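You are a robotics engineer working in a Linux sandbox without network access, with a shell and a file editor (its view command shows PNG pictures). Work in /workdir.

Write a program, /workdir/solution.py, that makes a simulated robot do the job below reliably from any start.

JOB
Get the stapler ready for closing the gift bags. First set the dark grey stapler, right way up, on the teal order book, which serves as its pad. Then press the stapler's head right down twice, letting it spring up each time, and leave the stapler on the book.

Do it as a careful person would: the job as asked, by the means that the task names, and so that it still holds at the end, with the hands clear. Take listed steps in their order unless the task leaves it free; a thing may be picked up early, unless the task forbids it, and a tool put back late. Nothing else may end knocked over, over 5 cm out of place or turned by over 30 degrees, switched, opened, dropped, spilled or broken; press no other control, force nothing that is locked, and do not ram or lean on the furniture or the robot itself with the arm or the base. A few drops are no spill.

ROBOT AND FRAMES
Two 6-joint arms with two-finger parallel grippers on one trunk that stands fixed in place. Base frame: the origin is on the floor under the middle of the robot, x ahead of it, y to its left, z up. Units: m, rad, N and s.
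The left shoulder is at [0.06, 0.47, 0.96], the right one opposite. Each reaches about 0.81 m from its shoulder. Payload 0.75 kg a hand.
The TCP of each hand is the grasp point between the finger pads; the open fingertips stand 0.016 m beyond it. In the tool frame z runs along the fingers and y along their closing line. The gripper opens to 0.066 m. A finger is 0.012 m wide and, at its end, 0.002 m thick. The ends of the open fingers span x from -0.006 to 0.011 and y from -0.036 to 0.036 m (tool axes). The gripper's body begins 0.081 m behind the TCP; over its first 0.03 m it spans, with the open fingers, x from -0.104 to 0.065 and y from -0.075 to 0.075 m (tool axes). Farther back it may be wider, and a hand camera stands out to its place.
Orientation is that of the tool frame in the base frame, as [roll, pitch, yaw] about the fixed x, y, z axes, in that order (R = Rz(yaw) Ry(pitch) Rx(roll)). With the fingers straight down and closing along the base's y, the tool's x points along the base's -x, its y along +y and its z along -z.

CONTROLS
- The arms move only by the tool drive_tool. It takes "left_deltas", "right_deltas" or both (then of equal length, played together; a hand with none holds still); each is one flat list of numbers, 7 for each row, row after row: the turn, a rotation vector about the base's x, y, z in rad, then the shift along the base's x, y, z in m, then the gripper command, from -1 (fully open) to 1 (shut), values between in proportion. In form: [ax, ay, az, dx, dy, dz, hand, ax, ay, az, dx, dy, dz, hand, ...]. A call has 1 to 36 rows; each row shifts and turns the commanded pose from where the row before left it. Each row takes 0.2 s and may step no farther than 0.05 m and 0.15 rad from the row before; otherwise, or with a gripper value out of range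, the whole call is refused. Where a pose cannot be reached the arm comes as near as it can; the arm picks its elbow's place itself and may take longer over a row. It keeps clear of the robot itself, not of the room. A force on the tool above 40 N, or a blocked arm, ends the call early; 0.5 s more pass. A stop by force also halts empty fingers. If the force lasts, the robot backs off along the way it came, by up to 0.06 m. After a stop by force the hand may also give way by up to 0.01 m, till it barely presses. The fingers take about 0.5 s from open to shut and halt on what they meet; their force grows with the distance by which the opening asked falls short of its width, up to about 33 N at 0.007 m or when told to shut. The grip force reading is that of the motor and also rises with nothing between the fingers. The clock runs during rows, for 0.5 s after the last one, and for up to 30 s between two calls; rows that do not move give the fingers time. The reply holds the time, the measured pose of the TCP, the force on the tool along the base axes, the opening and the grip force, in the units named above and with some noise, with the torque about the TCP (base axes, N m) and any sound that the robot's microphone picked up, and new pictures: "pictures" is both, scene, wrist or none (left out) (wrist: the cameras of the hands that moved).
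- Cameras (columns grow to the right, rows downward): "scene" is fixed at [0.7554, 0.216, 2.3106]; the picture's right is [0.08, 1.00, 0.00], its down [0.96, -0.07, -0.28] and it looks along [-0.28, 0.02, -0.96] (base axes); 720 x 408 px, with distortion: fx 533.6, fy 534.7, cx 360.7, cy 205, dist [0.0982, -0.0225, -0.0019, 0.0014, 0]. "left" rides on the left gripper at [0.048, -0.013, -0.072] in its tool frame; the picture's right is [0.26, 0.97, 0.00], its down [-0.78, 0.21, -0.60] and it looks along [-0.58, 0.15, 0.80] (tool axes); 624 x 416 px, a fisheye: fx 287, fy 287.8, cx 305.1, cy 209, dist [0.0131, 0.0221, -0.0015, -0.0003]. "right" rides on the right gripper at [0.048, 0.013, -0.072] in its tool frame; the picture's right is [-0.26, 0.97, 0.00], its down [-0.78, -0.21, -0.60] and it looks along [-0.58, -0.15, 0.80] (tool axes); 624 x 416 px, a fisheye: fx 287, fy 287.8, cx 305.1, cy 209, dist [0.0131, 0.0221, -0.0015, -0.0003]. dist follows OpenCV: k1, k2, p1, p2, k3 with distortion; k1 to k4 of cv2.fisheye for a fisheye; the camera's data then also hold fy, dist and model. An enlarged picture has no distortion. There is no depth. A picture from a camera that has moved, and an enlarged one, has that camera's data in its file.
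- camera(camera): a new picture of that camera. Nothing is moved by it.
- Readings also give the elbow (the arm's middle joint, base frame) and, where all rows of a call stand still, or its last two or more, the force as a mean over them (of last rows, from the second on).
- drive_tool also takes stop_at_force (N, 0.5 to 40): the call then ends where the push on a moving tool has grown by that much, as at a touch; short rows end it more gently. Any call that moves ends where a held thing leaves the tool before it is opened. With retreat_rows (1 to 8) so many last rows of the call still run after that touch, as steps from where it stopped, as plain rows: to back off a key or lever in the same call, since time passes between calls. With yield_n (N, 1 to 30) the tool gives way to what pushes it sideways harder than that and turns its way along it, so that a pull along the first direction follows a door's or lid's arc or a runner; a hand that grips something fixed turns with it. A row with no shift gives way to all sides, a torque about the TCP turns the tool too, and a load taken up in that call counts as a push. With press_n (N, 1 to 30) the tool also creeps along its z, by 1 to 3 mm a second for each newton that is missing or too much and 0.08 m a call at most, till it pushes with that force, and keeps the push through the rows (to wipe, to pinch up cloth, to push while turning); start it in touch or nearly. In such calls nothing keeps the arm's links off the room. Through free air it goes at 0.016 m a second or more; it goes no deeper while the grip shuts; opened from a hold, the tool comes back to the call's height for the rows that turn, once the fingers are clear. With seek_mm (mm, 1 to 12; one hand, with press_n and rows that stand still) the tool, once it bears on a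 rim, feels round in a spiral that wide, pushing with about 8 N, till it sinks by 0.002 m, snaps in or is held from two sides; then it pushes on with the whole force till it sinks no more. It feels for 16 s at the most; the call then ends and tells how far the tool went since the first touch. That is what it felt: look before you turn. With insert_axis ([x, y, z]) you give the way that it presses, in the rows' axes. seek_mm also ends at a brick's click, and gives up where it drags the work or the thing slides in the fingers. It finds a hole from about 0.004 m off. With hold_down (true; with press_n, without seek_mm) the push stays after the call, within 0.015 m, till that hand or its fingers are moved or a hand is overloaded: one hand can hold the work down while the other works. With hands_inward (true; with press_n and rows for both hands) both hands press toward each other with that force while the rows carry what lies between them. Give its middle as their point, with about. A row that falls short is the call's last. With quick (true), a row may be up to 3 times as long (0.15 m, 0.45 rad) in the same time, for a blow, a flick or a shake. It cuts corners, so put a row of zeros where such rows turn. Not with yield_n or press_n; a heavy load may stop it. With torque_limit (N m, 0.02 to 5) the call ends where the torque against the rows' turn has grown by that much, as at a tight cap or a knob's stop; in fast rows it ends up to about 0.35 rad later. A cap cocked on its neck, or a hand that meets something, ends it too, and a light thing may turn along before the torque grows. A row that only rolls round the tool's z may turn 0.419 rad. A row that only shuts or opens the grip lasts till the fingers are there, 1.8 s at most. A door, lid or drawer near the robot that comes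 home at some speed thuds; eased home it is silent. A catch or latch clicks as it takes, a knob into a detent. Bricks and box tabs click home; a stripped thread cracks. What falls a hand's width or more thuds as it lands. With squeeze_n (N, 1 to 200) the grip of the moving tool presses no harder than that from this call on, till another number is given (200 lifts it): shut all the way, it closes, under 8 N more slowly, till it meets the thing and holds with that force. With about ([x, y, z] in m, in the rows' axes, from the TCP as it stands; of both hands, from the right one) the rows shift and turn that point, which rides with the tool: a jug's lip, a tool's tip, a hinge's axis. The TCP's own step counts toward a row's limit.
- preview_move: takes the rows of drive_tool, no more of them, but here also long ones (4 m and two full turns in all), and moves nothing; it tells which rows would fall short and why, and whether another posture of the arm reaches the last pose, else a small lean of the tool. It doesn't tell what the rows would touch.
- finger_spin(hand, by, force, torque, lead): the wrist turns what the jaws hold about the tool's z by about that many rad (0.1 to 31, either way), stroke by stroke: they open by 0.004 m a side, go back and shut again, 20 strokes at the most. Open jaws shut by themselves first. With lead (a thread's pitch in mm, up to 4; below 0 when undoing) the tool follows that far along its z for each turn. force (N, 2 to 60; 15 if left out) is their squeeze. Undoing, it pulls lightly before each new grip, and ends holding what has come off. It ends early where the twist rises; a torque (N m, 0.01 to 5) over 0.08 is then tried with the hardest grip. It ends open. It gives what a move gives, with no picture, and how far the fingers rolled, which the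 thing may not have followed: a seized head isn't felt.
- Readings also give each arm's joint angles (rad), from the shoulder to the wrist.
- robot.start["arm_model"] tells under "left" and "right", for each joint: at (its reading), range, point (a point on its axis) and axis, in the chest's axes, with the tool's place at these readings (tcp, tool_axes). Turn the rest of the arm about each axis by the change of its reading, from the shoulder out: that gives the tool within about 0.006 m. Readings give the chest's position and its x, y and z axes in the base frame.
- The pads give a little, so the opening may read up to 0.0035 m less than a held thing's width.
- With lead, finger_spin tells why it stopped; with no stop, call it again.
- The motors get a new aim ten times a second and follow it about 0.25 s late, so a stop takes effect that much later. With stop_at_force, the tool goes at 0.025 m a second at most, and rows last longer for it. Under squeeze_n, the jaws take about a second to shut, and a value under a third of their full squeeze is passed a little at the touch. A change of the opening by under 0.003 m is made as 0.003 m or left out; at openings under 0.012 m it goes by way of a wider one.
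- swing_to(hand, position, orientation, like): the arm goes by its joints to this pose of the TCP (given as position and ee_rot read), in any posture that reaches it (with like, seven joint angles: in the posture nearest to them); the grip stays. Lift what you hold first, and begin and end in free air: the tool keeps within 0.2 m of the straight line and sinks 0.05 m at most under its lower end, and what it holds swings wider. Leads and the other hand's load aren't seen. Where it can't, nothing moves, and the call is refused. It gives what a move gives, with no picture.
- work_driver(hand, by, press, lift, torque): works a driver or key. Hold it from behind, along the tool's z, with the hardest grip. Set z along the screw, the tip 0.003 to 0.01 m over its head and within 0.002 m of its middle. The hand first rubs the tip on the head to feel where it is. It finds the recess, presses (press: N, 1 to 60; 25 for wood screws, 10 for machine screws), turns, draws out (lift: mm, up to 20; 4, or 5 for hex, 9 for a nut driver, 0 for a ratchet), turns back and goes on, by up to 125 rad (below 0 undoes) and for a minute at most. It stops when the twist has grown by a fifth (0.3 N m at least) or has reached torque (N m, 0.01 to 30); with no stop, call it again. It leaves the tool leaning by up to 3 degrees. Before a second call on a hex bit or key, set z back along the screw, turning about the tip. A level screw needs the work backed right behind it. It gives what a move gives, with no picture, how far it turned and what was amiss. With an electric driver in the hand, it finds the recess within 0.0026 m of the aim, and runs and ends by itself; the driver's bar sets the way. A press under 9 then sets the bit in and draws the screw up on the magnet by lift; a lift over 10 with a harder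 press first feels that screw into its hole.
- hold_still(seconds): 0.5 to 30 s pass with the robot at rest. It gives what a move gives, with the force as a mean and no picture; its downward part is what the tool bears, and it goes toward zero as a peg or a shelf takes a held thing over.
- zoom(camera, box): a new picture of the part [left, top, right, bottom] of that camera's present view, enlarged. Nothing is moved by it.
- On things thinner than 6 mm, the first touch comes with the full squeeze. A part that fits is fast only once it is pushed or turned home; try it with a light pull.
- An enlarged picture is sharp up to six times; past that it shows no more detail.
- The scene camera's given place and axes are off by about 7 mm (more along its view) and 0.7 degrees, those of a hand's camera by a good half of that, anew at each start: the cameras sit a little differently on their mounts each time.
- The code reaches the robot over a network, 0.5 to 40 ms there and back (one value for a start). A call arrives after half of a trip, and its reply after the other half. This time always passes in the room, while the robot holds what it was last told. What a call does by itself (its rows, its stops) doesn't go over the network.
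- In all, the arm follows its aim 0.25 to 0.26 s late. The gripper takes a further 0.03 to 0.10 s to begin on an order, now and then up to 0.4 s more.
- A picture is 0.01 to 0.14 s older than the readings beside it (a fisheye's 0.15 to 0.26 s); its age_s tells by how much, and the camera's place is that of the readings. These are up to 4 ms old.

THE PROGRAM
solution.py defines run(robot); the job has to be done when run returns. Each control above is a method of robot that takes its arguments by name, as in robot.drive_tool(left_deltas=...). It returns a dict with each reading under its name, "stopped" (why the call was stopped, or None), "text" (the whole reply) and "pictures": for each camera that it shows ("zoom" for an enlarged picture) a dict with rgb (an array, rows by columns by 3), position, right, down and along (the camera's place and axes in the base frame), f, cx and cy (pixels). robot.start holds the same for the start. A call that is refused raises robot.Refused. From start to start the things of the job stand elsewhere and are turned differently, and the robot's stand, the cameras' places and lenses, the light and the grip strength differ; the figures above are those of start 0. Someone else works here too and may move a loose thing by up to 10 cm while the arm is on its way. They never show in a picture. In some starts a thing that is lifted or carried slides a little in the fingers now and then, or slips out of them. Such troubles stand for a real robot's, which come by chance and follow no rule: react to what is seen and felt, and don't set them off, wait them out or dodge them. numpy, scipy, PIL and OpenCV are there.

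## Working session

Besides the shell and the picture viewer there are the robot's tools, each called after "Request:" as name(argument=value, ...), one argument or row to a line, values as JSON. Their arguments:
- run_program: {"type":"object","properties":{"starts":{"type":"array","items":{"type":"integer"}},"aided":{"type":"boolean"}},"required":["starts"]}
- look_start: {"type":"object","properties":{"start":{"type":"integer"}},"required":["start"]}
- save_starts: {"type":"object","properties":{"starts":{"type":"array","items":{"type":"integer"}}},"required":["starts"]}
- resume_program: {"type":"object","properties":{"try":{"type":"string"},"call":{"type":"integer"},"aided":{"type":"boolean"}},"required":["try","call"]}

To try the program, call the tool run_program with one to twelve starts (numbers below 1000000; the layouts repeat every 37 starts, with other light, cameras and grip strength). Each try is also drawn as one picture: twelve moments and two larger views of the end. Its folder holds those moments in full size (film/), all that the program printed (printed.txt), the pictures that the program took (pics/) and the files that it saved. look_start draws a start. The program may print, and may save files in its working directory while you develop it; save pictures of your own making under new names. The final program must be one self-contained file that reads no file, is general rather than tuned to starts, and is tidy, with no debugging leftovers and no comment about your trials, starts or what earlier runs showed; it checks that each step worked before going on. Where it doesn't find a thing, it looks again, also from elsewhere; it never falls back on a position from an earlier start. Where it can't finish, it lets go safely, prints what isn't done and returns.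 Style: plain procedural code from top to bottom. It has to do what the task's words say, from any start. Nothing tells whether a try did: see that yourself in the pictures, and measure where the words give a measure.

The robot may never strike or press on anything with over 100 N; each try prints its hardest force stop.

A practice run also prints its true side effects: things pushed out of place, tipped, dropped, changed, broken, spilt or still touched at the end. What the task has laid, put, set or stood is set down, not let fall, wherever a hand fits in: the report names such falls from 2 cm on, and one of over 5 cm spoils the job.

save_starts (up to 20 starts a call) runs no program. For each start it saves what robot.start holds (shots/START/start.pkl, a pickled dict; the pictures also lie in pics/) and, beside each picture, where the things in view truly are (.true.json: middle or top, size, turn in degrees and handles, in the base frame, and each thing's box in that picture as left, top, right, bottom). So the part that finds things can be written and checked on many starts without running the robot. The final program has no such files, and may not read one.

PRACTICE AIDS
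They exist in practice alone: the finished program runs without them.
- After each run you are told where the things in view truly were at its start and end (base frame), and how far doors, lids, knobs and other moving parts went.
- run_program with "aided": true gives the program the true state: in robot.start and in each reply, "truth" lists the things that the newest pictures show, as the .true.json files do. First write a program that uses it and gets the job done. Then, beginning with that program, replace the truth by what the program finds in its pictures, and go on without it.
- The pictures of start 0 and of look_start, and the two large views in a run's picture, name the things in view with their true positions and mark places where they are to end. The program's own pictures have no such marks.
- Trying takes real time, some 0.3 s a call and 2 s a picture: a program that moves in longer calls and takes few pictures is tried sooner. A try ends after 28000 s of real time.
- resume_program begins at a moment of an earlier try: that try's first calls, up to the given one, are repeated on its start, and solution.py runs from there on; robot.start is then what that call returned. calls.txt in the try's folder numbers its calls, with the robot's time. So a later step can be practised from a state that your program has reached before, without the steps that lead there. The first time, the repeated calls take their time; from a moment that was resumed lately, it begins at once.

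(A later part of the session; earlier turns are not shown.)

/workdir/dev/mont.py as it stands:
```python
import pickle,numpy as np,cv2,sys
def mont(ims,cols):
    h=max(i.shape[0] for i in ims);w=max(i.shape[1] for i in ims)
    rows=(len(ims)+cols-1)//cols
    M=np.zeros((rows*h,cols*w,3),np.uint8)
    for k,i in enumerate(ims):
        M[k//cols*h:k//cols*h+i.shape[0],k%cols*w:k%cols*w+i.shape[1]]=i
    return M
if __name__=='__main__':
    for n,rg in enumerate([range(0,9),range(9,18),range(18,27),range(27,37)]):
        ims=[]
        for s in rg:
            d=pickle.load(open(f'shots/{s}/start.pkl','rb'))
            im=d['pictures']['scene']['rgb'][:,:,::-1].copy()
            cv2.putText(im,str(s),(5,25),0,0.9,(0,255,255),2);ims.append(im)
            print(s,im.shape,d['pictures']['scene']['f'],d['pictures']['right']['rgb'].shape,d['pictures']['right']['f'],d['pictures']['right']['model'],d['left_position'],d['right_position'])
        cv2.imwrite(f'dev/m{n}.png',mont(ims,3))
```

```bash
cd /workdir && sed -n 420,928p dev/src.py
```

```text
        error = aim - reading(rig, hand)
        if np.abs(error[:3]).max() < tolerance and np.abs(error[3:]).max() < 0.03:
            return


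def set_grip(rig, hand, grip):
    rig["grip"][hand] = grip
    drive(rig, hand, rig["command"][hand], pause=4)


def back_off(rig, hand):
    """Draw the hand back along its fingers and up, clear of everything on the counter."""
    q = where(rig, hand)
    if q[2] < COUNTER + 0.11:
        q[:3] += np.array([0, 0, 0.015]) - 0.05 * finger_axis(q)
        settle(rig, hand, q, tolerance=0.008, tries=3, limit=EASY_STRETCH + 0.01)
        q[2] = max(q[2], COUNTER + 0.13)
        travel(rig, hand, pulled_in(rig, hand, q, EASY_STRETCH))


def park(rig, hand):
    """Put the open hand beside the work, where it hides nothing from the scene camera."""
    back_off(rig, hand)
    rig["grip"][hand], rig["bias"][hand] = OPEN, np.zeros(6)
    x, y, _ = rig["shoulder"][hand]
    spot = np.array([x + 0.21, y + np.sign(y) * 0.04, COUNTER + 0.21, 0, 0, 0])
    if np.abs(reading(rig, hand) - spot).max() > 0.04:
        travel(rig, hand, spot)


# ---------------------------------------------------------------- looking

def find_mount(rig, hand, picture):
    """Measure where the hand camera sits from the open fingertips that it sees."""
    view = make_view(picture)
    tool = tool_frame(reading(rig, hand))
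    fingers = finger_shape(rig["reply"][hand + "_grip_width"])
    spread = np.array([0.005, 0.005, 0.005, 0.001, 0.001, 0.001])
    seen = fit(view, "grey", fingers, tool, tool[:3, 3], spread, 30)
    if seen.share > rig["mount_share"][hand]:
        rig["mount"][hand] = np.linalg.inv(seen.pose if seen.share > 0.6 else tool) @ view["camera"]
        rig["mount_share"][hand] = seen.share


def hand_view(rig, hand):
    """A new picture from the hand camera, placed at the hand's true pose, without the fingers."""
    rig["reply"] = rig["robot"].hold_still(seconds=0.5)
    reply = rig["robot"].camera(camera=hand)
    picture = reply["pictures"][hand]
    if rig["grip"][hand] == OPEN and rig["mount_share"][hand] < 0.9:
        find_mount(rig, hand, picture)
    view, tool = make_view(picture), tool_frame(where(rig, hand))
    view["camera"] = tool @ rig["mount"][hand]
    hide(view, finger_shape(rig["reply"][hand + "_grip_width"]), tool, ("grey", "teal"), 4)
    dbg_keep(rig, hand, reply, view)  #DBG
    return view


def locate(view, image, shape, guess, pivot, spread, span):
    """Search within span of the guess, then fit."""
    turns = np.radians([-8, -4, 0, 4, 8])
    start = search(view, image, shape, guess, span, turns, 0.002)[0]
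    start = search(view, image, shape, start, 0.01, turns / 2, 0.002)[0]
    return fit(view, image, shape, start, pivot, spread)


def correct_hand(rig, hand, thing, seen):
    """Given where a thing is and where the hand camera saw it, say where the hand truly is."""
    believed = where(rig, hand)
    true = tool_vector(thing @ np.linalg.inv(seen) @ tool_frame(believed), believed[3])
    rig["bias"][hand] += true - believed


def first_sight(rig, hand, stapler):
    """Find the stapler from the hand, with either end as its nose. Returns its pose, or None."""
    view, spread = hand_view(rig, hand), np.array([0.02, 0.02, 0.012, 0.06, 0.06, 0.08])
    ways = [stapler, stapler @ turned((0, 0, np.pi))]
    fits = [locate(view, "grey", stapler_shape(), way, where(rig, hand)[:3], spread, 0.045) for way in ways]
    best = int(fits[1].misfit < fits[0].misfit - 0.03)
    dbg_fit(rig, "first", ways[best], fits[best], stapler_shape(), fits[1 - best].misfit - fits[best].misfit)  #DBG
    if fits[best].misfit > 1.05 or fits[best].count < 100:
        return None
    correct_hand(rig, hand, ways[best], fits[best].pose)
    return ways[best]


def still_there(rig, hand, view, stapler):
    """Whether the stapler is seen where it is expected; a clear sight refines the hand's pose."""
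    spread = np.array([0.004, 0.004, 0.003, 0.015, 0.015, 0.03])
    seen = fit(view, "grey", stapler_shape(), stapler, where(rig, hand)[:3], spread)
    dbg_fit(rig, "again", stapler, seen, stapler_shape())  #DBG
    shift = np.linalg.norm(seen.pose[:3, 3] - stapler[:3, 3])
    # Edges before a dark background go unconfirmed, so less is asked of a fit that stays in place.
    if seen.share < (0.35 if shift < 0.004 else 0.55) or seen.count < 30 or shift > 0.015:
        return False
    if seen.share > 0.7:
        correct_hand(rig, hand, stapler, seen.pose)
    return True


def close_view(rig, view, point):
    """An enlarged scene picture round a point."""
    picture = view["picture"]
    local = apply(np.linalg.inv(view["camera"]), point)
    centre, half = project(picture, local), 0.125 * picture["f"] / local[2]
    size = np.array(picture["rgb"].shape[1::-1])
    corner = np.clip(centre - half, 0, size - 2 * half)
    reply = rig["robot"].zoom(camera="scene", box=[int(x) for x in (*corner, *(corner + 2 * half))])
    zoomed = make_view(reply["pictures"]["zoom"])
    dbg_keep(rig, "zoom", reply, zoomed)  #DBG
    return zoomed


def find_thing(rig, view, image, shape, height, ends):
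    """The level pose of a thing on the counter, or None. A hand camera is trusted only close by."""
    by_hand = view["picture"].get("model") == "fisheye"
    middle, span = (apply(view["camera"], np.array([0, 0, 0.15])), 0.18) if by_hand else ((0.5, 0), 0.42)
    spread, turns = np.array([0.02, 0.02, 0.006, 0.02, 0.02, 0.1]), np.radians(np.arange(0, 180, 10))
    found, best = None, 0.8 if by_hand else 0.66
    for rough in search(view, image, shape, level(*middle[:2], height, 0), span, turns, 0.004, 3):
        near = view if by_hand else close_view(rig, view, rough[:3, 3])
        fits = [locate(near, image, shape, rough @ turned((0, 0, end)), rough[:3, 3], spread, 0.025)
                for end in ends]
        seen = min(fits, key=lambda result: result.misfit)
        dbg_fit(rig, "scene " + image, rough, seen, shape, max(f.misfit for f in fits) - seen.misfit)  #DBG
        if seen.share > best and seen.count > 130:
            found, best = level(*seen.pose[:2, 3], height, heading_of(seen.pose)), seen.share
        if best > 0.9:
            break
    return found


def book_margin(book, points):
    """How far inside the book's edges all the points lie; negative if some stick out."""
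    return (BOOK_HALF - np.abs(apply(np.linalg.inv(book), points)[..., :2])).min()


def look_from(rig, hand, x, y):
    """A view from the hand camera, held high over a point of the counter."""
    q = np.array([x, y, COUNTER + 0.17, 0, 0, 0])
    q[3] = bearing(rig, hand, q)
    travel(rig, hand, tilted_to_reach(rig, hand, q, np.arange(0, 0.7, 0.05), 0.0))
    view = hand_view(rig, hand)
    park(rig, hand)
    return view


def survey(rig):
    """Park both hands and find the stapler and the book: from above, failing that from the hands.

    Returns their poses, each None if it was not found, and the scene view.
    """
    for hand in HANDS:
        park(rig, hand)
    reply = rig["robot"].camera(camera="scene")
    scene = make_view(reply["pictures"]["scene"])
    dbg_keep(rig, "scene", reply, scene)  #DBG
    stapler = book = None
    for view in itertools.chain([scene], (look_from(rig, *lookout) for lookout in LOOKOUTS)):
        if DBG_NO_SCENE and view is scene: continue  #DBG
        if stapler is None:
            stapler = find_thing(rig, view, "grey", stapler_shape(), COUNTER + BOOK_THICK / 2, [0, np.pi])
        if stapler is not None:
            hide(view, stapler_shape(), stapler, ["teal"], 1)
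        if book is None:
            book = find_thing(rig, view, "teal", book_shape(), COUNTER + BOOK_THICK, [0])
        if stapler is not None and book is not None:
            stapler[2, 3] = COUNTER + BOOK_THICK * (book_margin(book, stapler[:3, 3]) > 0)
            break
    return stapler, book, scene


def free_spots(view, stapler):
    """Where (x, y, z, heading) the stapler could stand on bare counter, and how much room it has."""
    cell, centre = 0.004, np.array([0.48, 0.05, COUNTER])
    ground = floor_grid(centre, 0.32, cell)
    light = sample(view, "bare", apply(np.linalg.inv(view["camera"]), ground))
    local = np.abs(apply(np.linalg.inv(stapler), ground))
    bare = (np.nan_to_num(light) > 0.62) | ((local[..., 0] < 0.085) & (local[..., 1] < 0.04))
    bare = cv2.morphologyEx(bare.astype(np.uint8), cv2.MORPH_CLOSE, np.ones((3, 3)))
    room = cv2.distanceTransform(np.pad(bare, 1), cv2.DIST_L2, 5)[1:-1, 1:-1] * cell
    spots = np.array([(centre[0] + x, centre[1] + y, COUNTER, heading)
                      for x in np.arange(-0.2, 0.2, 0.0125) for y in np.arange(-0.2, 0.2, 0.0125)
                      for heading in np.radians(np.arange(0, 360, 15))])
    along = np.column_stack([np.cos(spots[:, 3]), np.sin(spots[:, 3])])
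    spine = spots[:, None, :2] + along[:, None] * np.linspace(-0.06, 0.06, 5)[:, None]
    index = np.round((spine - ground[0, 0, :2]) / cell).astype(int)
    room = room[index[..., 0], index[..., 1]].min(axis=1)
    return spots[room > 0.036], room[room > 0.036]


# ---------------------------------------------------------------- planning

def grasp_pose(spots, grasp):
    """Hand poses that hold the head of staplers at spots (x, y, z, heading).

    A grasp is (turn, lean, back): the hand's heading against the stapler's, its lean, and how far
    behind the stapler's middle, as the hand sees it, the fingers close.
    """
    turn, lean, back = grasp
    heading = spots[..., 3] + turn
    height = 0.034 - 0.13 * back * np.cos(turn)
    return np.stack([spots[..., 0] - back * np.cos(heading), spots[..., 1] - back * np.sin(heading),
                     spots[..., 2] + height, heading, lean + 0 * heading, 0 * heading], axis=-1)


def effort(rig, hand, spots, grasp, most_roll):
    """How awkward it is for a hand to hold the stapler in this way just over each spot."""
    q = grasp_pose(spots, grasp) + np.array([0, 0, 0.02, 0, 0, 0])
    twist = np.abs(wrap(q[..., 3] - bearing(rig, hand, q)))
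    costs = []
    for roll in np.linspace(-most_roll, most_roll, 9):
        length = stretch(rig, hand, q + np.array([0, 0, 0, 0, 0, roll]))
        costs.append(4 * abs(roll) + 10 * np.maximum(length - 0.55, 0) + 120 * np.maximum(length - EASY_STRETCH, 0))
    return np.min(costs, axis=0) + 10 * np.maximum(twist - 1.9, 0)


def plan_carry(rig, stapler, book, view):
    """The next carry as (hand, grasp, spot).

    Where no hand reaches both the stapler and the book with ease, the stapler goes first to a free
    spot on the counter from which it can be taken on.
    """
    start = np.array([*stapler[:3, 3], heading_of(stapler)])
    skews = np.array([0, -0.17, 0.17] * 2)
    goals = np.array([(*book[:3, 3], heading_of(book) + skew + np.pi * (i > 2)) for i, skew in enumerate(skews)])
    slants = [(0, 0), (10, 0), (20, 0), (28, 0), (35, 0), (35, 0.012), (41, 0.012), (41, 0.024), (47, 0.024), (47, 0.04)]
    ways = [(hand, (turn, np.radians(lean), back)) for hand in HANDS for turn in (0, np.pi) for lean, back in slants]
    hold = np.array([0.8 * lean ** 2 + 5 * max(lean - 0.6, 0) + 30 * back for _, (_, lean, back) in ways])
    pick = hold + [effort(rig, hand, start, grasp, 0.5) + 0.4 * rig["failed"].count((hand, grasp))
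                   for hand, grasp in ways]
    thumbs = np.array([apply(level(*goal), THUMB_SPOT) for goal in goals])
    far = np.min([np.linalg.norm(thumbs - rig["shoulder"][hand], axis=1) for hand in HANDS], axis=0)
    poor = 2 * np.abs(skews) + 5 * np.maximum(far - 0.56, 0)
    place = np.array([effort(rig, hand, goals, grasp, 0.0) + poor for hand, grasp in ways])
    direct = pick[:, None] + place
    way, goal = np.unravel_index(direct.argmin(), direct.shape)
    spots, room = free_spots(view, stapler)
    print("  plan direct %.2f" % direct.min(), ways[way], len(spots))  #DBG
    if len(spots):
        there = np.array([effort(rig, hand, spots, grasp, 0.0) for hand, grasp in ways])
        onward = (there + (hold + place.min(axis=1))[:, None]).min(axis=0)
        length = np.linalg.norm(spots[:, :2] - start[:2], axis=1) + 0.1 * np.abs(wrap(spots[:, 3] - start[3]))
        relay = pick[:, None] + there + onward + length + 25 * np.maximum(0.056 - room, 0) + 0.6
        print("  plan relay %.2f" % relay.min(), ways[relay.min(1).argmin()], spots[relay.min(0).argmin()])  #DBG
        if relay.min() < direct.min():
            way, spot = np.unravel_index(relay.argmin(), relay.shape)
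            return *ways[way], spots[spot]
    return *ways[way], goals[goal]


# ---------------------------------------------------------------- picking up and setting down

def holding(rig, hand):
    return 0.015 < rig["reply"][hand + "_grip_width"] < 0.045


def pick_up(rig, hand, grasp, stapler):
    """Close in on the stapler under the hand camera and grip it. Returns its pose, or None."""
    turn, lean, back = grasp
    leans = np.arange(lean, max(np.radians(39), lean + 0.05), 0.02)

    def approach(standoff, behind, above):
        q = grasp_pose(np.array([*stapler[:3, 3], heading_of(stapler)]), (turn, lean, back))
        q[3] = facing(rig, hand, q, q[3])
        q[:3] += [-behind * np.cos(q[3]), -behind * np.sin(q[3]), above]
        return tilted_to_reach(rig, hand, q, leans, 0.6, standoff, EASY_STRETCH + 0.006)

    travel(rig, hand, approach(0.085, 0.03, 0.015))
    seen = first_sight(rig, hand, stapler)
    if seen is None:
        return None
    turn += heading_of(seen) - heading_of(stapler)
    stapler = seen
    for index, stage in enumerate([(0.055, 0.012, 0.005), (0.027, 0, 0), (0, 0, 0), (0, 0, 0)]):
        settle(rig, hand, approach(*stage), tolerance=0.004 if index < 3 else 0.003, tries=3)
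        if not still_there(rig, hand, hand_view(rig, hand), stapler):
            return None
        miss = np.abs(approach(0, 0, 0) - where(rig, hand))[:3].max()
        if miss < 0.004:
            break
    print("  grasp err", np.round((where(rig, hand) - approach(0, 0, 0)) * [1e3, 1e3, 1e3, 57, 57, 57], 1), np.round(np.degrees(where(rig, hand)[3:])), "%.3f" % stretch(rig, hand, reading(rig, hand)))  #DBG
    if miss > 0.014:
        return None
    set_grip(rig, hand, SHUT)
    if not holding(rig, hand):
        set_grip(rig, hand, OPEN)
        return None
    return stapler


def see_held(rig, hand, held):
    """The stapler's pose in the tool frame as the picture shows it; the old one if it doesn't."""
    view = hand_view(rig, hand)
    tool = tool_frame(where(rig, hand))
    spread = np.array([0.003, 0.003, 0.004, 0.06, 0.06, 0.06])
    seen = fit(view, "grey", stapler_shape(), tool @ held, tool[:3, 3], spread, 24)
    dbg_fit(rig, "held", tool @ held, seen, stapler_shape())  #DBG
    return np.linalg.inv(tool) @ seen.pose if seen.share > 0.7 and seen.count > 40 else held


def holding_pose(rig, hand, held, goal, height):
    """The hand pose that has the held stapler level over the goal, its foot at the given height."""
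    tool = frame((0, 0, height - goal[2, 3])) @ goal @ np.linalg.inv(held)
    q = tool_vector(tool, bearing(rig, hand, goal[:3, 3]))
    q[4] = np.clip(q[4], -0.3, 0.85)
    return tilted_to_reach(rig, hand, q, [], 0.2, limit=FULL_STRETCH - 0.008)


def carry(rig, hand, target):
    """Go to the target in short legs, which keeps the height true. Stops if the load is lost."""
    start = where(rig, hand)
    change = target - start
    legs = int(np.ceil(max(np.linalg.norm(change[:3]) / 0.05, abs(change[3]) / 0.35)))
    for leg in range(1, legs + 1):
        if leg < legs:
            settle(rig, hand, start + change * leg / legs, tries=1, limit=EASY_STRETCH + 0.006)
            if DBG_DROP and rig.get("onto") and not rig.get("dropped") and leg >= legs - 1: rig["dropped"] = 1; set_grip(rig, hand, OPEN); set_grip(rig, hand, SHUT); print("  !! drop w", rig["reply"][hand + "_grip_width"])  #DBG
        else:
            settle(rig, hand, target, tolerance=0.005, tries=3)
        if not holding(rig, hand):
            return


def lower(rig, hand, target):
    """Sink at the target until the hand stops following and the stapler bears on something."""
    for _ in range(24):
        before, command = where(rig, hand), rig["command"][hand].copy()
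        command[:3] += [*np.clip(0.5 * (target - before)[:2], -0.002, 0.002), -0.005]
        went = drive(rig, hand, command)
        height = where(rig, hand)[2]
        print("    lower h %.1f" % (1e3 * (height - target[2])), rig["reply"][hand + "_contact_force"])  #DBG
        near = height < target[2] + 0.01
        bears = before[2] - height < 0.0028 and force(rig, hand)[2] > (11 if near else 18)
        if bears or (near and not went) or not holding(rig, hand):
            return


def move_stapler(rig, stapler, book, view):
    """One carry: onto the book, or to a spot from which the book can be reached."""
    hand, grasp, spot = plan_carry(rig, stapler, book, view)
    rig["onto"] = spot[2] > 0.925  #DBG
    stapler = pick_up(rig, hand, grasp, stapler)
    if stapler is None:
        print("The stapler could not be taken where it had been seen; looking again.")
        rig["failed"].append((hand, grasp))
        return
    held = np.linalg.inv(tool_frame(where(rig, hand))) @ stapler
    held[1, 3] -= apply(held, np.array([0, 0, 0.034]))[1]
    goal, height = level(*spot), COUNTER + CARRY_HEIGHT
    lifted = where(rig, hand) + np.array([0, 0, height - stapler[2, 3], 0, 0, 0])
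    settle(rig, hand, lifted, tolerance=0.006, limit=EASY_STRETCH + 0.008)
    for _ in range(2):
        if holding(rig, hand):
            held = see_held(rig, hand, held)
            carry(rig, hand, holding_pose(rig, hand, held, goal, height))
    if holding(rig, hand):
        lower(rig, hand, holding_pose(rig, hand, held, goal, goal[2, 3]))
        hand_view(rig, hand); print("  placed", dbg_truth(rig), rig["reply"][hand + "_grip_width"])  #DBG
    if not holding(rig, hand):
        print("The stapler slipped from the fingers; looking for it.")
        hand_view(rig, hand); print("  slipped", dbg_truth(rig), rig["reply"][hand + "_grip_width"])  #DBG
        return
    drive(rig, hand, rig["command"][hand] + np.array([0, 0, 0.012, 0, 0, 0]))
    set_grip(rig, hand, OPEN)


# ---------------------------------------------------------------- pressing

def thumb_pose(rig, hand, stapler, standoff, behind, above):
    """The hand pose with the fingertips over the front of the head and the camera before the nose."""
    spot = apply(stapler, THUMB_SPOT + [behind, 0, above])
    outward = bearing(rig, hand, spot)
    heading = outward + np.clip(wrap(heading_of(stapler) + np.pi - outward), -2.4, 2.4)
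    for limit in PRESS_STRETCHES:
        q = tilted_to_reach(rig, hand, np.array([*spot, heading, 0, 0]), np.arange(-0.57, 0.67, 0.03), 0.66,
                            standoff + FINGERTIP[2], limit)
        if np.hypot(q[4], q[5]) < 0.56:
            break
    q[:3] -= FINGERTIP[0] * tool_frame(q)[:3, 0]
    return q


def push_down(rig, hand, stapler):
    """Push in steps until the head yields no more, then lift clear. True if it went right down."""
    top, start = rig["command"][hand].copy(), where(rig, hand)
    touch, sunk, give, went = None, 0.0, 1.0, True
    for _ in range(30):
        before, push = where(rig, hand), np.linalg.norm(force(rig, hand))
        if not went or sunk > 0.026 or before[2] < start[2] - 0.055 or (touch is not None and push > FIRM):
            break
        # The fingertips follow the head's arc, which runs a little towards the nose.
        drift = before[:2] - start[:2] - 0.22 * sunk * stapler[:2, 0]
        depth = np.clip((FIRM + 1 - push) / 1000, 0.002, 0.007)
        aside = np.clip(-0.6 * drift, -0.003, 0.003) * (force(rig, hand)[2] < 28)
        step = np.array([*aside, -depth, 0, 0, 0])
        went = drive(rig, hand, rig["command"][hand] + step, step=0.002 if push > 30 else 0.01)
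        if went and (touch is not None or force(rig, hand)[2] > 11):
            height = where(rig, hand)[2]
            touch = height if touch is None else touch
            sunk, give = touch - height, (before[2] - height) / depth
        rig["truth"] = rig["robot"].camera(camera=hand).get("truth") if force(rig, hand)[2] > 27 and rig["truth"] is not None or force(rig, hand)[2] > 27 and "truth" in rig["robot"].start else None  #DBG
        print("    push", np.round((where(rig, hand) - start) * [1e3, 1e3, 1e3, 57, 57, 57], 1), "step", np.round(1e3 * step[:3], 1), force(rig, hand).tolist(), dbg_truth(rig))  #DBG
        if sunk > 0.012 and give < 0.1 and force(rig, hand)[2] > 30:
            break
    on_head = 0.008 < sunk <= 0.026 and before[2] >= start[2] - 0.055
    if on_head and went and give >= 0.1:
        # The head was still yielding at the limit of a slow push: one firm stroke takes it home.
        drive(rig, hand, rig["command"][hand] - np.array([0, 0, 0.024, 0, 0, 0]))
    print("  pressed sunk %.1f give %.2f went %s touch %.1f" % (1e3 * sunk, give, went, 1e3 * (start[2] - (touch or 0))))  #DBG
    drive(rig, hand, top, step=0.012)
    drive(rig, hand, top + np.array([0, 0, 0.025, 0, 0, 0]), step=0.012)
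    return on_head and (went or sunk > 0.012)


def ready_to_press(rig, hand, stapler, book):
    """Look from over the nose whether the stapler is in place, on the book, with its head up."""
    settle(rig, hand, thumb_pose(rig, hand, stapler, 0.0, 0, 0.03), tolerance=0.004, tries=5)
    set_grip(rig, hand, OPEN)
    view, spread = hand_view(rig, hand), np.array([0.015, 0.015, 0.002, 0.015, 0.015, 0.08])
    if not still_there(rig, hand, view, stapler):
        return False
    hide(view, stapler_shape(), stapler, ["teal"], 5)
    seen = locate(view, "teal", book_shape(), book, book[:3, 3], spread, 0.06)
    dbg_fit(rig, "book %.0f" % (1e3 * book_margin(seen.pose, apply(stapler, FOOT))), book, seen, book_shape())  #DBG
    return seen.share < 0.8 or seen.count < 150 or book_margin(seen.pose, apply(stapler, FOOT)) > -0.015


def press_head(rig, stapler, book, wanted):
    """Press the head up to the wanted number of times. Returns how many presses were confirmed."""
    spot = apply(stapler, THUMB_SPOT)
    hand = min(HANDS, key=lambda h: np.linalg.norm(spot - rig["shoulder"][h]))
    for lookout in ((0.055, 0.02, 0.01), (0.065, 0.01, 0.015), (0.04, 0.005, 0.025), (0.08, 0.03, 0.01)):
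        travel(rig, hand, thumb_pose(rig, hand, stapler, *lookout))
        seen = first_sight(rig, hand, stapler)
        if seen is stapler:
            break
        stapler = stapler if seen is None else seen
    else:
        print("The hand camera does not confirm where the head is; looking again.")
        return 0
    done = 0
    while ready_to_press(rig, hand, stapler, book) and done < wanted:
        set_grip(rig, hand, SHUT)
        settle(rig, hand, thumb_pose(rig, hand, stapler, 0.0, 0, 0.016), tolerance=0.002)
        print("  press pose", hand, np.round(np.degrees(where(rig, hand)[3:])), stretch(rig, hand, reading(rig, hand)))  #DBG
        if not push_down(rig, hand, stapler):
            print("The head was not felt to go right down; looking again.")
            break
        done += 1
    return done


# ---------------------------------------------------------------- the job

def run(robot):
    start = robot.start
    rig = {"robot": robot, "reply": start,
           "shoulder": {h: np.add(start["chest position"], start["arm_model"][h]["point"][1]) for h in HANDS},
           "command": {h: np.zeros(6) for h in HANDS}, "grip": dict.fromkeys(HANDS, OPEN),
           "bias": {h: np.zeros(6) for h in HANDS}, "mount": {}, "mount_share": dict.fromkeys(HANDS, -1.0),
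           "failed": []}
    for hand in HANDS:
        rig["command"][hand] = reading(rig, hand)
        find_mount(rig, hand, start["pictures"][hand])
    presses, on_book = 0, False
    for rounds_left in range(12, -1, -1):
        stapler, book, view = survey(rig)
        if stapler is None or book is None:
            print("The stapler and the book were not both found.")
            on_book = False
            continue
        margin = book_margin(book, apply(stapler, FOOT))
        on_book = margin > (0.003 if presses == 0 else -0.005)
        print("survey margin %.1f" % (1e3 * margin), dbg_truth(rig), rig["reply"]["time"])  #DBG
        if on_book and presses == 2:
            print("Done: the stapler stands on the book and its head was pressed twice.")
            return
        if rounds_left and on_book:
            presses += press_head(rig, stapler, book, 2 - presses)
        elif rounds_left:
            move_stapler(rig, stapler, book, view)
    if not on_book:
        print("Not done: the stapler is not seen to stand on the book.")
    if presses < 2:
        print(f"Not done: the head was pressed right down {presses} of 2 times.")
#DBG_REST
def dbg_truth(rig):
    T={t['name']:t for t in rig.get('truth') or []}
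    s,h,b=T.get('dark grey stapler'),T.get('stapler head'),T.get('teal order book')
    return '%s %s %s'%(s and (s['centre'],s['yaw'],s['tilt'],s['foot_top_z'][0]),h and h['now'],b and (b['centre'][:2],b['yaw'])) if T else ''
def dbg_keep(rig,tag,reply,view):
    rig['truth']=reply.get('truth'); rig['n']=rig.get('n',0)+1; rig['view']=view
    d=dict(tag=tag,picture=view['picture'],camera=view['camera'],truth=rig['truth'],reply={k:v for k,v in rig['reply'].items() if k!='pictures'})
    if tag in HANDS: d.update(where=where(rig,tag),bias=rig['bias'][tag].copy(),mount=rig['mount'][tag])
    rig['rec']=d
    pickle.dump(d,open('v%03d.pkl'%rig['n'],'wb'))
def dbg_fit(rig,tag,guess,res,shape,other=None):
    seen,share,count=res[:3]; E=np.linalg.inv(guess)@seen; view=rig['view']
    print('  v%03d %-10s'%(rig['n'],tag),' '.join('%5.1f'%x for x in [*E[:3,3]*1000,*np.degrees(Rotation.from_matrix(E[:3,:3]).as_rotvec())]),'sh %.2f n %d'%(share,count),'' if other is None else 'o %.2f'%other,dbg_truth(rig) if tag in('held',) else '')
    rig['rec'].setdefault('fits',[]).append((tag,guess,seen,share,count)); pickle.dump(rig['rec'],open('v%03d.pkl'%rig['n'],'wb'))
def dbg_move(rig,hand):
    r=rig['reply']; extra=[l for l in r['text'].split('\n') if not l.startswith(('left_','right_','chest','time','stops so far')) and 'joints allow' not in l]
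    if extra or r['stopped']: print('  !!',r['time'],extra,r['stopped'])
    open('moves.txt','a').write('%s %s cmd %s err %s F %s w %s str %.3f\n'%(r['time'],hand,np.round(rig['command'][hand],3),np.round((reading(rig,hand)-rig['command'][hand])*[1e3,1e3,1e3,57,57,57],1),r[hand+'_contact_force'],r[hand+'_grip_width'],stretch(rig,hand,reading(rig,hand))))
_print=print
def print(*a):
    open('log.txt','a').write(' '.join(map(str,a))+'\n')
    if not str(a[0]).startswith((' ','survey')): _print(*a)
```

```bash
cd /workdir && cat dev/pp.py; cat runs/020_start53/log.txt | cut -c1-220 | head -150
```

```text
import glob,re,sys,numpy as np
for r in sys.argv[1:]:
    print('==',r)
    for l in open(r+'/log.txt'):
        m=re.match(r'\s+push \[(.*?)\] step \[(.*?)\] \[(\S+), (\S+), (\S+)\] (?:\(\[.*?\], \S+, \S+, \S+\) (\S+))?',l)
        if m:
            p=[float(x) for x in m.group(1).split()]; st=[float(x) for x in m.group(2).split()]; F=[float(m.group(i)) for i in (3,4,5)]
            if F[2]>24: print('  [%.1f %.1f %.1f s%.1f F%.0f/%.0f a%s]'%(*p[:3],-st[2],F[2],np.hypot(*F[:2]),m.group(6) or ''),end='')
        elif l.startswith('  press pose'): print(l.strip()[11:50],end='')
        elif l.startswith('  !!'): print(' STOP',end='')
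        elif l.startswith('  pressed'): print(l.rstrip()[9:])
  v002 scene grey   1.8   0.6  -6.0   1.0   0.7 175.5 sh 1.00 n 240 o 0.66 
  v003 scene teal   5.0  -1.8   9.6   0.1   0.8  -0.4 sh 0.99 n 389 o 0.00 
survey margin -180.5 ([0.481, 0.113, 0.937], -74.0, 0, 0.92) -0.0 ([0.413, -0.13], 180.0) 5.5
  plan direct 2.30 ('left', (3.141592653589793, np.float64(0.7155849933176751), 0.024)) 6124
  plan relay 1.40 ('left', (3.141592653589793, np.float64(0.3490658503988659), 0)) [0.38       0.075      0.92       1.30899694]
  v004 first      -12.9   2.6   2.8  -0.7   1.2  -1.8 sh 0.99 n 199 o 0.64 
  v005 again        2.0  -0.0  -0.2  -0.2   0.3  -0.2 sh 0.99 n 164  
  v006 again       -0.1  -1.9  -0.7  -1.5   0.4   0.2 sh 0.97 n 123  
  v007 again        1.5   1.4   2.1   0.9  -0.7  -0.4 sh 0.99 n 120  
  grasp err [-0.5 -0.8 -3.7  0.1  0.8  0.9] [16. 21.  1.] 0.551
  v008 held        -0.1  -0.7  -0.4   0.6   0.3   0.0 sh 0.99 n 74  ([0.481, 0.113, 0.965], -74.0, 0, 0.947) -0.0 ([0.413, -0.13], 180.0)
  v009 held         0.0   0.2   0.1  -0.1  -0.1  -0.1 sh 0.97 n 74  ([0.387, 0.075, 0.977], 165.0, 6, 0.952) -0.0 ([0.413, -0.13], 180.0)
    lower h 25.9 [-2.1, 1.7, 1.7]
    lower h 22.6 [3.6, -4.2, 5.7]
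    lower h 17.1 [2.8, -4.3, 5.4]
    lower h 12.6 [3.1, -4.2, 5.9]
    lower h 7.4 [3.4, -3.8, 5.6]
    lower h 2.1 [4.8, -3.9, 5.7]
    lower h -0.4 [3.7, -3.2, 6.1]
    lower h -3.6 [3.5, -4.1, 6.6]
    lower h -7.8 [5.8, -4.4, 10.3]
    lower h -8.2 [10.9, -8.1, 16.2]
  placed ([0.388, 0.074, 0.937], 166.0, 0, 0.92) 0.1 ([0.413, -0.13], 180.0) 0.0267
  v012 scene grey  -2.2   6.2 -12.5   0.3  -0.6   5.2 sh 0.99 n 176 o 0.51 
  v013 scene teal   5.0  -1.8   9.6   0.0   0.7  -0.4 sh 0.99 n 389 o 0.00 
survey margin -181.2 ([0.387, 0.076, 0.937], 166.0, 0, 0.92) -0.0 ([0.413, -0.13], 180.0) 56.1
  plan direct 0.35 ('right', (0, np.float64(0.6108652381980153), 0)) 6104
  plan relay 1.00 ('left', (3.141592653589793, np.float64(0.17453292519943295), 0)) [0.38       0.075      0.92       1.30899694]
  v014 first       -5.1 -11.1 -14.7  -0.3   4.1   1.7 sh 1.00 n 221 o 0.52 
  v015 again       -0.7   0.7   0.7  -0.7  -0.3  -0.1 sh 0.99 n 162  
  v016 again       -1.7  -0.2   1.5  -0.5   0.1   0.1 sh 0.99 n 183  
  v017 again        1.0   0.5  -0.1   0.2   0.2  -0.0 sh 0.99 n 125  
  grasp err [ 0.7 -0.2 -0.9  0.1  0.1 -0.1] [75. 35. -0.] 0.558
  v018 held        -0.2   0.3   0.0   0.3   0.2  -0.2 sh 0.99 n 96  ([0.386, 0.079, 0.966], 166.0, 1, 0.948) -0.0 ([0.413, -0.13], 180.0)
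  v019 held         0.8  -0.0   0.3  -0.2   0.3  -0.2 sh 0.99 n 95  ([0.419, -0.125, 0.973], 179.0, 2, 0.955) -0.0 ([0.413, -0.13], 180.0)
    lower h 24.1 [9.8, 7.4, 0.8]
    lower h 24.4 [5.2, 3.8, 2.6]
    lower h 21.4 [6.8, 4.5, 3.5]
    lower h 17.5 [4.6, 3.9, 4.0]
    lower h 16.5 [2.4, 1.9, 4.9]
    lower h 11.7 [3.5, 1.2, 5.2]
    lower h 6.9 [4.2, 0.4, 5.7]
    lower h 3.4 [4.4, 1.0, 5.5]
    lower h 2.1 [6.4, 2.1, 10.6]
    lower h 1.3 [7.0, 2.1, 14.3]
  placed ([0.422, -0.124, 0.947], 179.0, 3, 0.929) -0.0 ([0.413, -0.13], 180.0) 0.0284
  v022 scene grey  -4.6   3.4  -5.0  -0.4  -0.5  -1.5 sh 1.00 n 226 o 0.62 
  v023 scene teal   4.5  -1.6   8.4   0.0   0.8  -0.4 sh 0.99 n 388 o 0.00 
survey margin 14.5 ([0.42, -0.126, 0.946], 179.0, 0, 0.929) -0.0 ([0.413, -0.13], 180.0) 99.5
  v024 first       -3.4 -14.1  -6.2   1.9   3.6   1.3 sh 1.00 n 225 o 0.71 
  v025 again       -0.2   2.3   0.2  -0.1   0.1   0.0 sh 0.99 n 168  
  v025 book 15     -9.8   5.6   0.6  -1.3  -0.0  -0.2 sh 1.00 n 311  
  press pose right [-89. -24.  13.] 0.5144579184335507
    push [-0.6 -2.2 -7.5  0.2  0.3 -0.3] step [-0. -0. -7.] [2.1, 3.8, 8.2] 
    push [  1.   -0.4 -11.5  -0.   -0.1  -0.1] step [ 0.4  1.3 -7. ] [2.6, 3.2, 10.3] 
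    push [  1.5   0.7 -14.9  -0.2  -0.7   0.3] step [-0.6  0.2 -7. ] [4.5, 5.1, 14.9] 
    push [  1.3   2.1 -18.9  -0.4  -1.2   0.6] step [-0.9 -0.4 -7. ] [8.9, 8.1, 17.5] 
    push [  1.4   2.3 -21.   -0.5  -1.6   0.9] step [-0.8 -0.7 -7. ] [8.7, 9.0, 20.0] 
    push [  0.9   2.7 -22.5  -0.6  -2.2   1.5] step [-0.8 -0.6 -7. ] [10.4, 10.2, 22.8] 
    push [  0.9   3.2 -25.3  -0.7  -2.5   1.9] step [-0.5 -0.6 -7. ] [11.1, 10.7, 24.7] 
    push [  0.8   3.7 -28.4  -0.7  -2.8   2.2] step [-0.5 -0.5 -7. ] [10.9, 9.7, 27.8] ([0.421, -0.124, 0.946], 178.0, 0, 0.929) 7.6 ([0.413, -0.13], 180.0)
    push [  1.    4.2 -29.2  -0.9  -3.3   2.6] step [-0.4 -0.4 -6.6] [9.3, 8.8, 31.7] ([0.421, -0.124, 0.946], 178.0, 0, 0.929) 8.0 ([0.413, -0.13], 180.0)
    push [  1.3   4.6 -29.3  -1.2  -3.8   3. ] step [-0.  -0.  -3.8] [9.7, 9.4, 35.1] ([0.422, -0.123, 0.946], 178.0, 0, 0.929) 8.0 ([0.413, -0.13], 180.0)
  pressed sunk 14.4 give 0.03 went True touch 14.9
  v026 again       -0.2   1.0  -1.7   0.5  -0.5  -0.3 sh 0.99 n 187  
  v026 book 15     -9.6   3.7  -0.2  -1.2  -0.1  -0.3 sh 1.00 n 315  
  press pose right [-89. -20.  15.] 0.5151571492060204
    push [ 1.   2.2 -0.9 -0.1 -0.7  0.4] step [-0. -0. -7.] [2.5, 3.6, 6.5] 
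    push [ 1.5  2.3 -6.8 -0.2 -1.   0.6] step [-0.6 -1.3 -7. ] [4.9, 4.8, 11.3] 
    push [  1.5   3.5 -10.7  -0.3  -1.7   0.9] step [-0.9 -1.4 -7. ] [9.9, 11.7, 14.2] 
    push [  1.    3.3 -11.9  -0.6  -2.5   1.6] step [-0.9 -1.6 -7. ] [12.9, 14.5, 17.0] 
    push [  0.3   2.5 -14.   -0.6  -3.    2.1] step [-0.6 -1.3 -7. ] [13.2, 15.6, 19.0] 
    push [ -0.1   2.6 -15.7  -0.6  -3.4   2.6] step [-0.2 -0.5 -7. ] [12.3, 14.3, 21.8] 
    push [ -0.7   2.6 -19.5  -0.7  -3.7   2.5] step [ 0.1 -0.4 -7. ] [7.1, 11.4, 21.2] 
    push [ -1.    1.9 -27.2  -0.8  -3.4   2.3] step [ 0.5  0.1 -7. ] [4.3, 8.0, 20.2] 
    push [ -0.9   2.6 -30.3  -0.8  -3.6   2.5] step [ 0.7  1.6 -7. ] [-0.8, 2.9, 23.8] 
    push [  0.5   3.5 -32.5  -1.   -3.8   2.8] step [ 0.6  1.5 -7. ] [-1.7, 1.1, 24.6] 
    push [  2.2   6.  -36.4  -1.1  -4.2   3.1] step [-0.2  1.3 -7. ] [-0.5, 0.2, 25.8] 
  pressed sunk 29.6 give 0.56 went True touch 6.8
The head was not felt to go right down; looking again.
  v028 scene grey  -5.9   1.0  -6.0  -0.5  -0.8  -2.0 sh 1.00 n 227 o 0.71 
  v029 scene teal   4.6  -1.7   8.3   0.0   0.8  -0.5 sh 0.92 n 363 o 0.00 
survey margin -10.9 ([0.418, -0.15, 0.946], 179.0, 0, 0.929) -0.0 ([0.413, -0.13], 180.0) 153.0
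  plan direct 0.00 ('right', (0, np.float64(0.0), 0)) 6116
  plan relay 1.10 ('right', (0, np.float64(0.4886921905584123), 0)) [ 0.5175     -0.1375      0.92        1.57079633]
  v030 first       -9.3 -15.3  -3.0   1.1   4.5   0.5 sh 1.00 n 230 o 0.21 
  v031 again        1.1   0.6   0.8  -0.6   0.5  -0.2 sh 0.99 n 183  
  v032 again       -1.8   0.2   0.7  -0.5   0.2   0.2 sh 0.99 n 198  
  v033 again       -1.5  -0.2   0.4  -0.5  -0.5   0.1 sh 1.00 n 203  
  grasp err [-0.4  2.6 -2.1 -0.2 -0.6  0.5] [88. -1.  1.] 0.532
  v034 held         0.4   0.0  -0.2  -0.0   0.0  -0.0 sh 0.99 n 139  ([0.418, -0.15, 0.967], 179.0, 0, 0.949) -0.0 ([0.413, -0.13], 180.0)
  v035 held         0.0   0.0  -0.1   0.1  -0.1   0.1 sh 0.99 n 138  ([0.416, -0.12, 0.97], -180.0, 0, 0.952) -0.0 ([0.413, -0.13], 180.0)
    lower h 21.0 [5.0, 5.1, 5.1]
    lower h 16.6 [4.3, 3.5, 5.0]
    lower h 12.8 [4.2, 4.1, 5.3]
    lower h 6.3 [5.5, 4.8, 4.9]
    lower h 1.0 [4.3, 5.5, 3.9]
    lower h -0.2 [10.4, 12.0, 15.0]
  placed ([0.418, -0.12, 0.947], -180.0, 0, 0.929) -0.0 ([0.413, -0.13], 180.0) 0.0284
  v038 scene grey  -4.7   2.4  -5.2  -0.4  -0.4  -0.1 sh 1.00 n 227 o 0.83 
  v039 scene teal   4.6  -1.8   8.5   0.0   0.8  -0.5 sh 0.99 n 389 o 0.00 
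survey margin 18.6 ([0.417, -0.122, 0.946], -180.0, 0, 0.929) -0.0 ([0.413, -0.13], 180.0) 188.7
  v040 first       -3.6 -14.1  -5.9   1.8   3.3   1.3 sh 1.00 n 225 o 0.64 
  v041 again        0.2   2.3  -0.6   0.3  -0.1   0.0 sh 0.99 n 187  
  v041 book 11     -9.7   5.6   0.4  -1.1   0.2  -0.1 sh 1.00 n 319  
  press pose right [-88. -21.  15.] 0.516667244386592
    push [ 1.1  0.7 -3.2 -0.1 -0.2  0.6] step [-0. -0. -7.] [3.3, 2.8, 5.7] 
    push [ 2.   1.4 -9.3 -0.2 -0.2  0.7] step [-0.7 -0.4 -7. ] [3.6, 2.3, 6.1] 
    push [  1.2   2.4 -15.2  -0.4  -0.6   0.8] step [-1.2 -0.8 -7. ] [9.5, 10.0, 13.7] 
    push [  1.2   2.6 -16.8  -0.5  -1.1   1.4] step [-0.7 -1.4 -7. ] [11.1, 12.4, 16.5] 
    push [  0.9   3.  -18.3  -0.6  -1.8   2. ] step [-0.7 -1.3 -7. ] [13.0, 13.4, 17.7] 
    push [  0.3   3.1 -19.7  -0.7  -2.4   2.5] step [-0.5 -1.4 -7. ] [13.0, 13.4, 20.8] 
    push [ -0.7   2.4 -24.   -0.6  -2.7   2.6] step [-0.2 -1.3 -7. ] [10.4, 12.3, 20.7] 
    push [ -2.2   1.  -33.1  -0.6  -2.4   2.3] step [ 0.4 -0.3 -7. ] [4.8, 8.8, 18.6] 
    push [ -1.8   2.1 -36.3  -0.5  -2.4   2.4] step [ 1.3  1.8 -7. ] [1.3, 2.1, 20.5] 
    push [ -0.2   4.5 -40.2  -0.7  -2.7   2.7] step [ 1.1  1.5 -7. ] [-0.9, -0.7, 22.5] 
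    push [  0.9   5.9 -42.9  -0.9  -3.1   2.9] step [ 0.1  0.6 -7. ] [-1.2, 1.5, 25.2] 
  pressed sunk 27.7 give 0.39 went True touch 15.2
The head was not felt to go right down; looking again.
  v043 scene grey  -5.1   3.6  -6.4  -0.6  -0.7  -0.7 sh 1.00 n 228 o 0.78 
  v044 scene teal   4.7  -1.9   8.6   0.0   0.7  -0.5 sh 0.93 n 367 o 0.00 
survey margin -9.9 ([0.416, -0.149, 0.946], 180.0, 0, 0.929) -0.0 ([0.413, -0.13], 180.0) 217.9
  plan direct 0.00 ('right', (0, np.float64(0.0), 0)) 6104
  plan relay 1.10 ('right', (0, np.float64(0.3490658503988659), 0)) [ 0.505      -0.15        0.92        1.57079633]
  v045 first      -10.1 -15.2  -1.8   0.9   4.3   0.4 sh 1.00 n 252 o 0.44 
  v046 again        1.6   0.1   0.2  -0.6   0.5   0.1 sh 0.99 n 190  
  v047 again       -0.7  -0.0   0.4  -0.3   0.3   0.3 sh 0.99 n 197  
  v048 again       -1.9   0.0   0.4  -0.4  -0.4   0.1 sh 1.00 n 201  
  grasp err [ 1.5  2.6  0.4 -0.3 -0.1  0.2] [89. -0.  0.] 0.531
  v049 held         0.4  -0.1  -0.0  -0.2  -0.0  -0.1 sh 0.99 n 138  ([0.417, -0.149, 0.968], -180.0, 0, 0.95) -0.0 ([0.413, -0.13], 180.0)
  v050 held         0.1   0.0  -0.0   0.0  -0.0   0.0 sh 0.99 n 138  ([0.416, -0.119, 0.97], -179.0, 0, 0.953) -0.0 ([0.413, -0.13], 180.0)
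    lower h 21.6 [3.3, 4.4, 4.5]
    lower h 14.3 [7.0, 6.7, 5.2]
    lower h 8.4 [7.3, 8.3, 4.7]
    lower h 2.6 [7.2, 8.2, 4.9]
    lower h 0.2 [6.4, 7.4, 5.7]
    lower h -0.2 [12.3, 13.1, 14.9]
  placed ([0.417, -0.119, 0.946], -180.0, 0, 0.929) -0.0 ([0.413, -0.13], 180.0) 0.0284
  v053 scene grey  -0.9   0.1  -5.1  -0.5  -0.4  -0.0 sh 1.00 n 228 o 0.85 
  v054 scene teal   4.7  -1.9   8.6   0.0   0.8  -0.5 sh 0.99 n 389 o 0.00 
survey margin 18.3 ([0.415, -0.122, 0.946], -180.0, 0, 0.929) -0.0 ([0.413, -0.13], 180.0) 252.4
  v055 first       -4.5 -15.7  -4.5   1.5   3.5   1.1 sh 1.00 n 225 o 0.59 
  v056 again        1.1   4.1  -2.0   0.3  -0.3  -0.0 sh 0.99 n 168  
  v056 book 12     -9.1   7.3  -0.9  -1.0  -0.1  -0.1 sh 1.00 n 317  
  press pose right [-88. -26.  17.] 0.4949610702165944
    push [ 0.9  0.8 -0.8 -0.1 -0.3  0.4] step [-0. -0. -7.] [12.4, 13.6, 3.9] 
    push [ 0.4  0.1 -7.2 -0.2 -0.5  0.5] step [-0.5 -0.5 -7. ] [11.8, 13.2, 4.2] 
    push [ 0.3  0.2 -9.  -0.3 -1.1  1. ] step [-0.2 -0.1 -7. ] [13.1, 13.4, 6.9] 
    push [ 0.3  0.6 -9.8 -0.6 -1.6  1.5] step [-0.2 -0.1 -7. ] [10.0, 9.8, 10.0] 
    push [  0.    1.1 -11.6  -0.7  -2.3   2. ] step [-0.2 -0.4 -7. ] [8.3, 9.0, 11.9] 
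```

```bash
cd /workdir && ls runs/020_start53/ runs/020_start53/pics | tr '\n' ' ' | cut -c1-2500; echo; cat dev/ov.py; cat dev/need.py
```

```text
runs/020_start53/: calls.txt film film.png log.txt moves.txt pics printed.txt solution.py v001.pkl v002.pkl v003.pkl v004.pkl v005.pkl v006.pkl v007.pkl v008.pkl v009.pkl v010.pkl v011.pkl v012.pkl v013.pkl v014.pkl v015.pkl v016.pkl v017.pkl v018.pkl v019.pkl v020.pkl v021.pkl v022.pkl v023.pkl v024.pkl v025.pkl v026.pkl v027.pkl v028.pkl v029.pkl v030.pkl v031.pkl v032.pkl v033.pkl v034.pkl v035.pkl v036.pkl v037.pkl v038.pkl v039.pkl v040.pkl v041.pkl v042.pkl v043.pkl v044.pkl v045.pkl v046.pkl v047.pkl v048.pkl v049.pkl v050.pkl v051.pkl v052.pkl v053.pkl v054.pkl v055.pkl v056.pkl v057.pkl v058.pkl v059.pkl v060.pkl  runs/020_start53/pics: 000_left.json 000_left.png 000_right.json 000_right.png 000_scene.json 000_scene.png 004_scene.json 004_scene.png 005_zoom.json 005_zoom.png 006_zoom.json 006_zoom.png 010_left.json 010_left.png 014_left.json 014_left.png 018_left.json 018_left.png 021_left.json 021_left.png 027_left.json 027_left.png 040_left.json 040_left.png 055_left.json 055_left.png 064_scene.json 064_scene.png 065_zoom.json 065_zoom.png 066_zoom.json 066_zoom.png 070_right.json 070_right.png 073_right.json 073_right.png 077_right.json 077_right.png 080_right.json 080_right.png 086_right.json 086_right.png 094_right.json 094_right.png 109_right.json 109_right.png 118_scene.json 118_scene.png 119_zoom.json 119_zoom.png 120_zoom.json 120_zoom.png 124_right.json 124_right.png 128_right.json 128_right.png 142_right.json 142_right.png 144_right.json 144_right.png 146_right.json 146_right.png 154_right.json 154_right.png 180_scene.json 180_scene.png 181_zoom.json 181_zoom.png 182_zoom.json 182_zoom.png 185_right.json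 185_right.png 189_right.json 189_right.png 193_right.json 193_right.png 196_right.json 196_right.png 202_right.json 202_right.png 206_right.json 206_right.png 216_right.json 216_right.png 222_scene.json 222_scene.png 223_zoom.json 223_zoom.png 224_zoom.json 224_zoom.png 227_right.json 227_right.png 232_right.json 232_right.png 250_scene.json 250_scene.png 251_zoom.json 251_zoom.png 252_zoom.json 252_zoom.png 255_right.json 255_right.png 258_right.json 258_right.png 261_right.json 261_right.png 265_right.json 265_right.png 270_right.json 270_right.png 274_right.json 274_right.png 284_right.json 284_right.png 290_scene.json 290_scene.png 291_zoom.json 291_zoom.png 292_zoom.json 292_zoom.png 295_right.json 295_right.png 299_right.json 299_right.png 317_right.json 317_right.png 319_right.json 319_right.png 321_right.json 321_right.png 329_r

import sys,pickle,cv2,numpy as np,builtins
sys.path.insert(0,'dev')
import src
from mont import mont
def draw(im,pic,cam,shape,pose,col):
    T=np.linalg.inv(cam)@pose; eye=np.linalg.inv(T)[:3,3]
    for b in shape['dark']:
        p,_=src.outline(b,eye)
        for u,v in src.project(pic,src.apply(T,p)):
            if abs(u)<3000 and abs(v)<3000: cv2.circle(im,(int(round(u)),int(round(v))),1,col,-1)
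def show(f,gamma=0.7):
    d=pickle.load(open(f,'rb')); pic=d['picture']
    im=(255*(pic['rgb'][:,:,::-1]/255.)**gamma).astype(np.uint8).copy()
    for tag,g,s,sh,n,*rest in d.get('fits',[]):
        shape=rest[0] if rest else src.book_shape() if ('book' in tag or 'teal' in tag) else src.stapler_shape()
        draw(im,pic,d['camera'],shape,g,(0,0,255)); draw(im,pic,d['camera'],shape,s,(0,255,0))
    if 'where' in d:
        draw(im,pic,d['camera'],src.finger_shape(d['reply'][d['tag']+'_grip_width']),src.tool_frame(d['where']),(255,255,0))
    cv2.putText(im,f.split('/')[-2][4:]+' '+f.split('/')[-1][:4]+' t%.0f'%d['reply']['time'],(5,15),0,0.5,(0,255,255),1)
    return im
if __name__=='__main__':
    cols=int(sys.argv[1]); ims=[]; run=None
    for a in sys.argv[2:]:
        if '/' in a or '_' in a: run=a if '/' in a else 'runs/'+a
        else:
            im=show('%s/v%03d.pkl'%(run,int(a)))
            s=min(624/im.shape[1],416/im.shape[0],1.0)
            ims.append(cv2.resize(im,None,fx=s,fy=s,interpolation=cv2.INTER_AREA))
    cv2.imwrite('dev/v.png',mont(ims,cols))
import glob,re,sys,numpy as np
for f in sorted(sum([glob.glob(p+'/log.txt') for p in sys.argv[1:]],[])):
    cur=[];out=[]
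    for l in open(f):
        m=re.match(r'\s+push .*\[(\S+), (\S+), (\S+)\] \(\[.*?\], \S+, \S+, \S+\) (\S+)',l)
        if m: cur.append([float(x) for x in m.groups()])
        elif l.startswith('  press pose'): st=float(l.split()[-1])
        elif l.startswith('  pressed') and cur:
            c=np.array(cur); b=c[c[:,3]<7.95]; 
            need=(b[-1,2]+(8-b[-1,3])*2.4) if len(b) else np.nan
            out.append('need %.0f (last Fz %.0f lat %.0f ang %.1f str %.2f)'%(need,c[-1,2],np.hypot(*c[-1,:2]),c[-1,3],st)); cur=[]
    if out: print(f[5:-8],' '.join(out))
```

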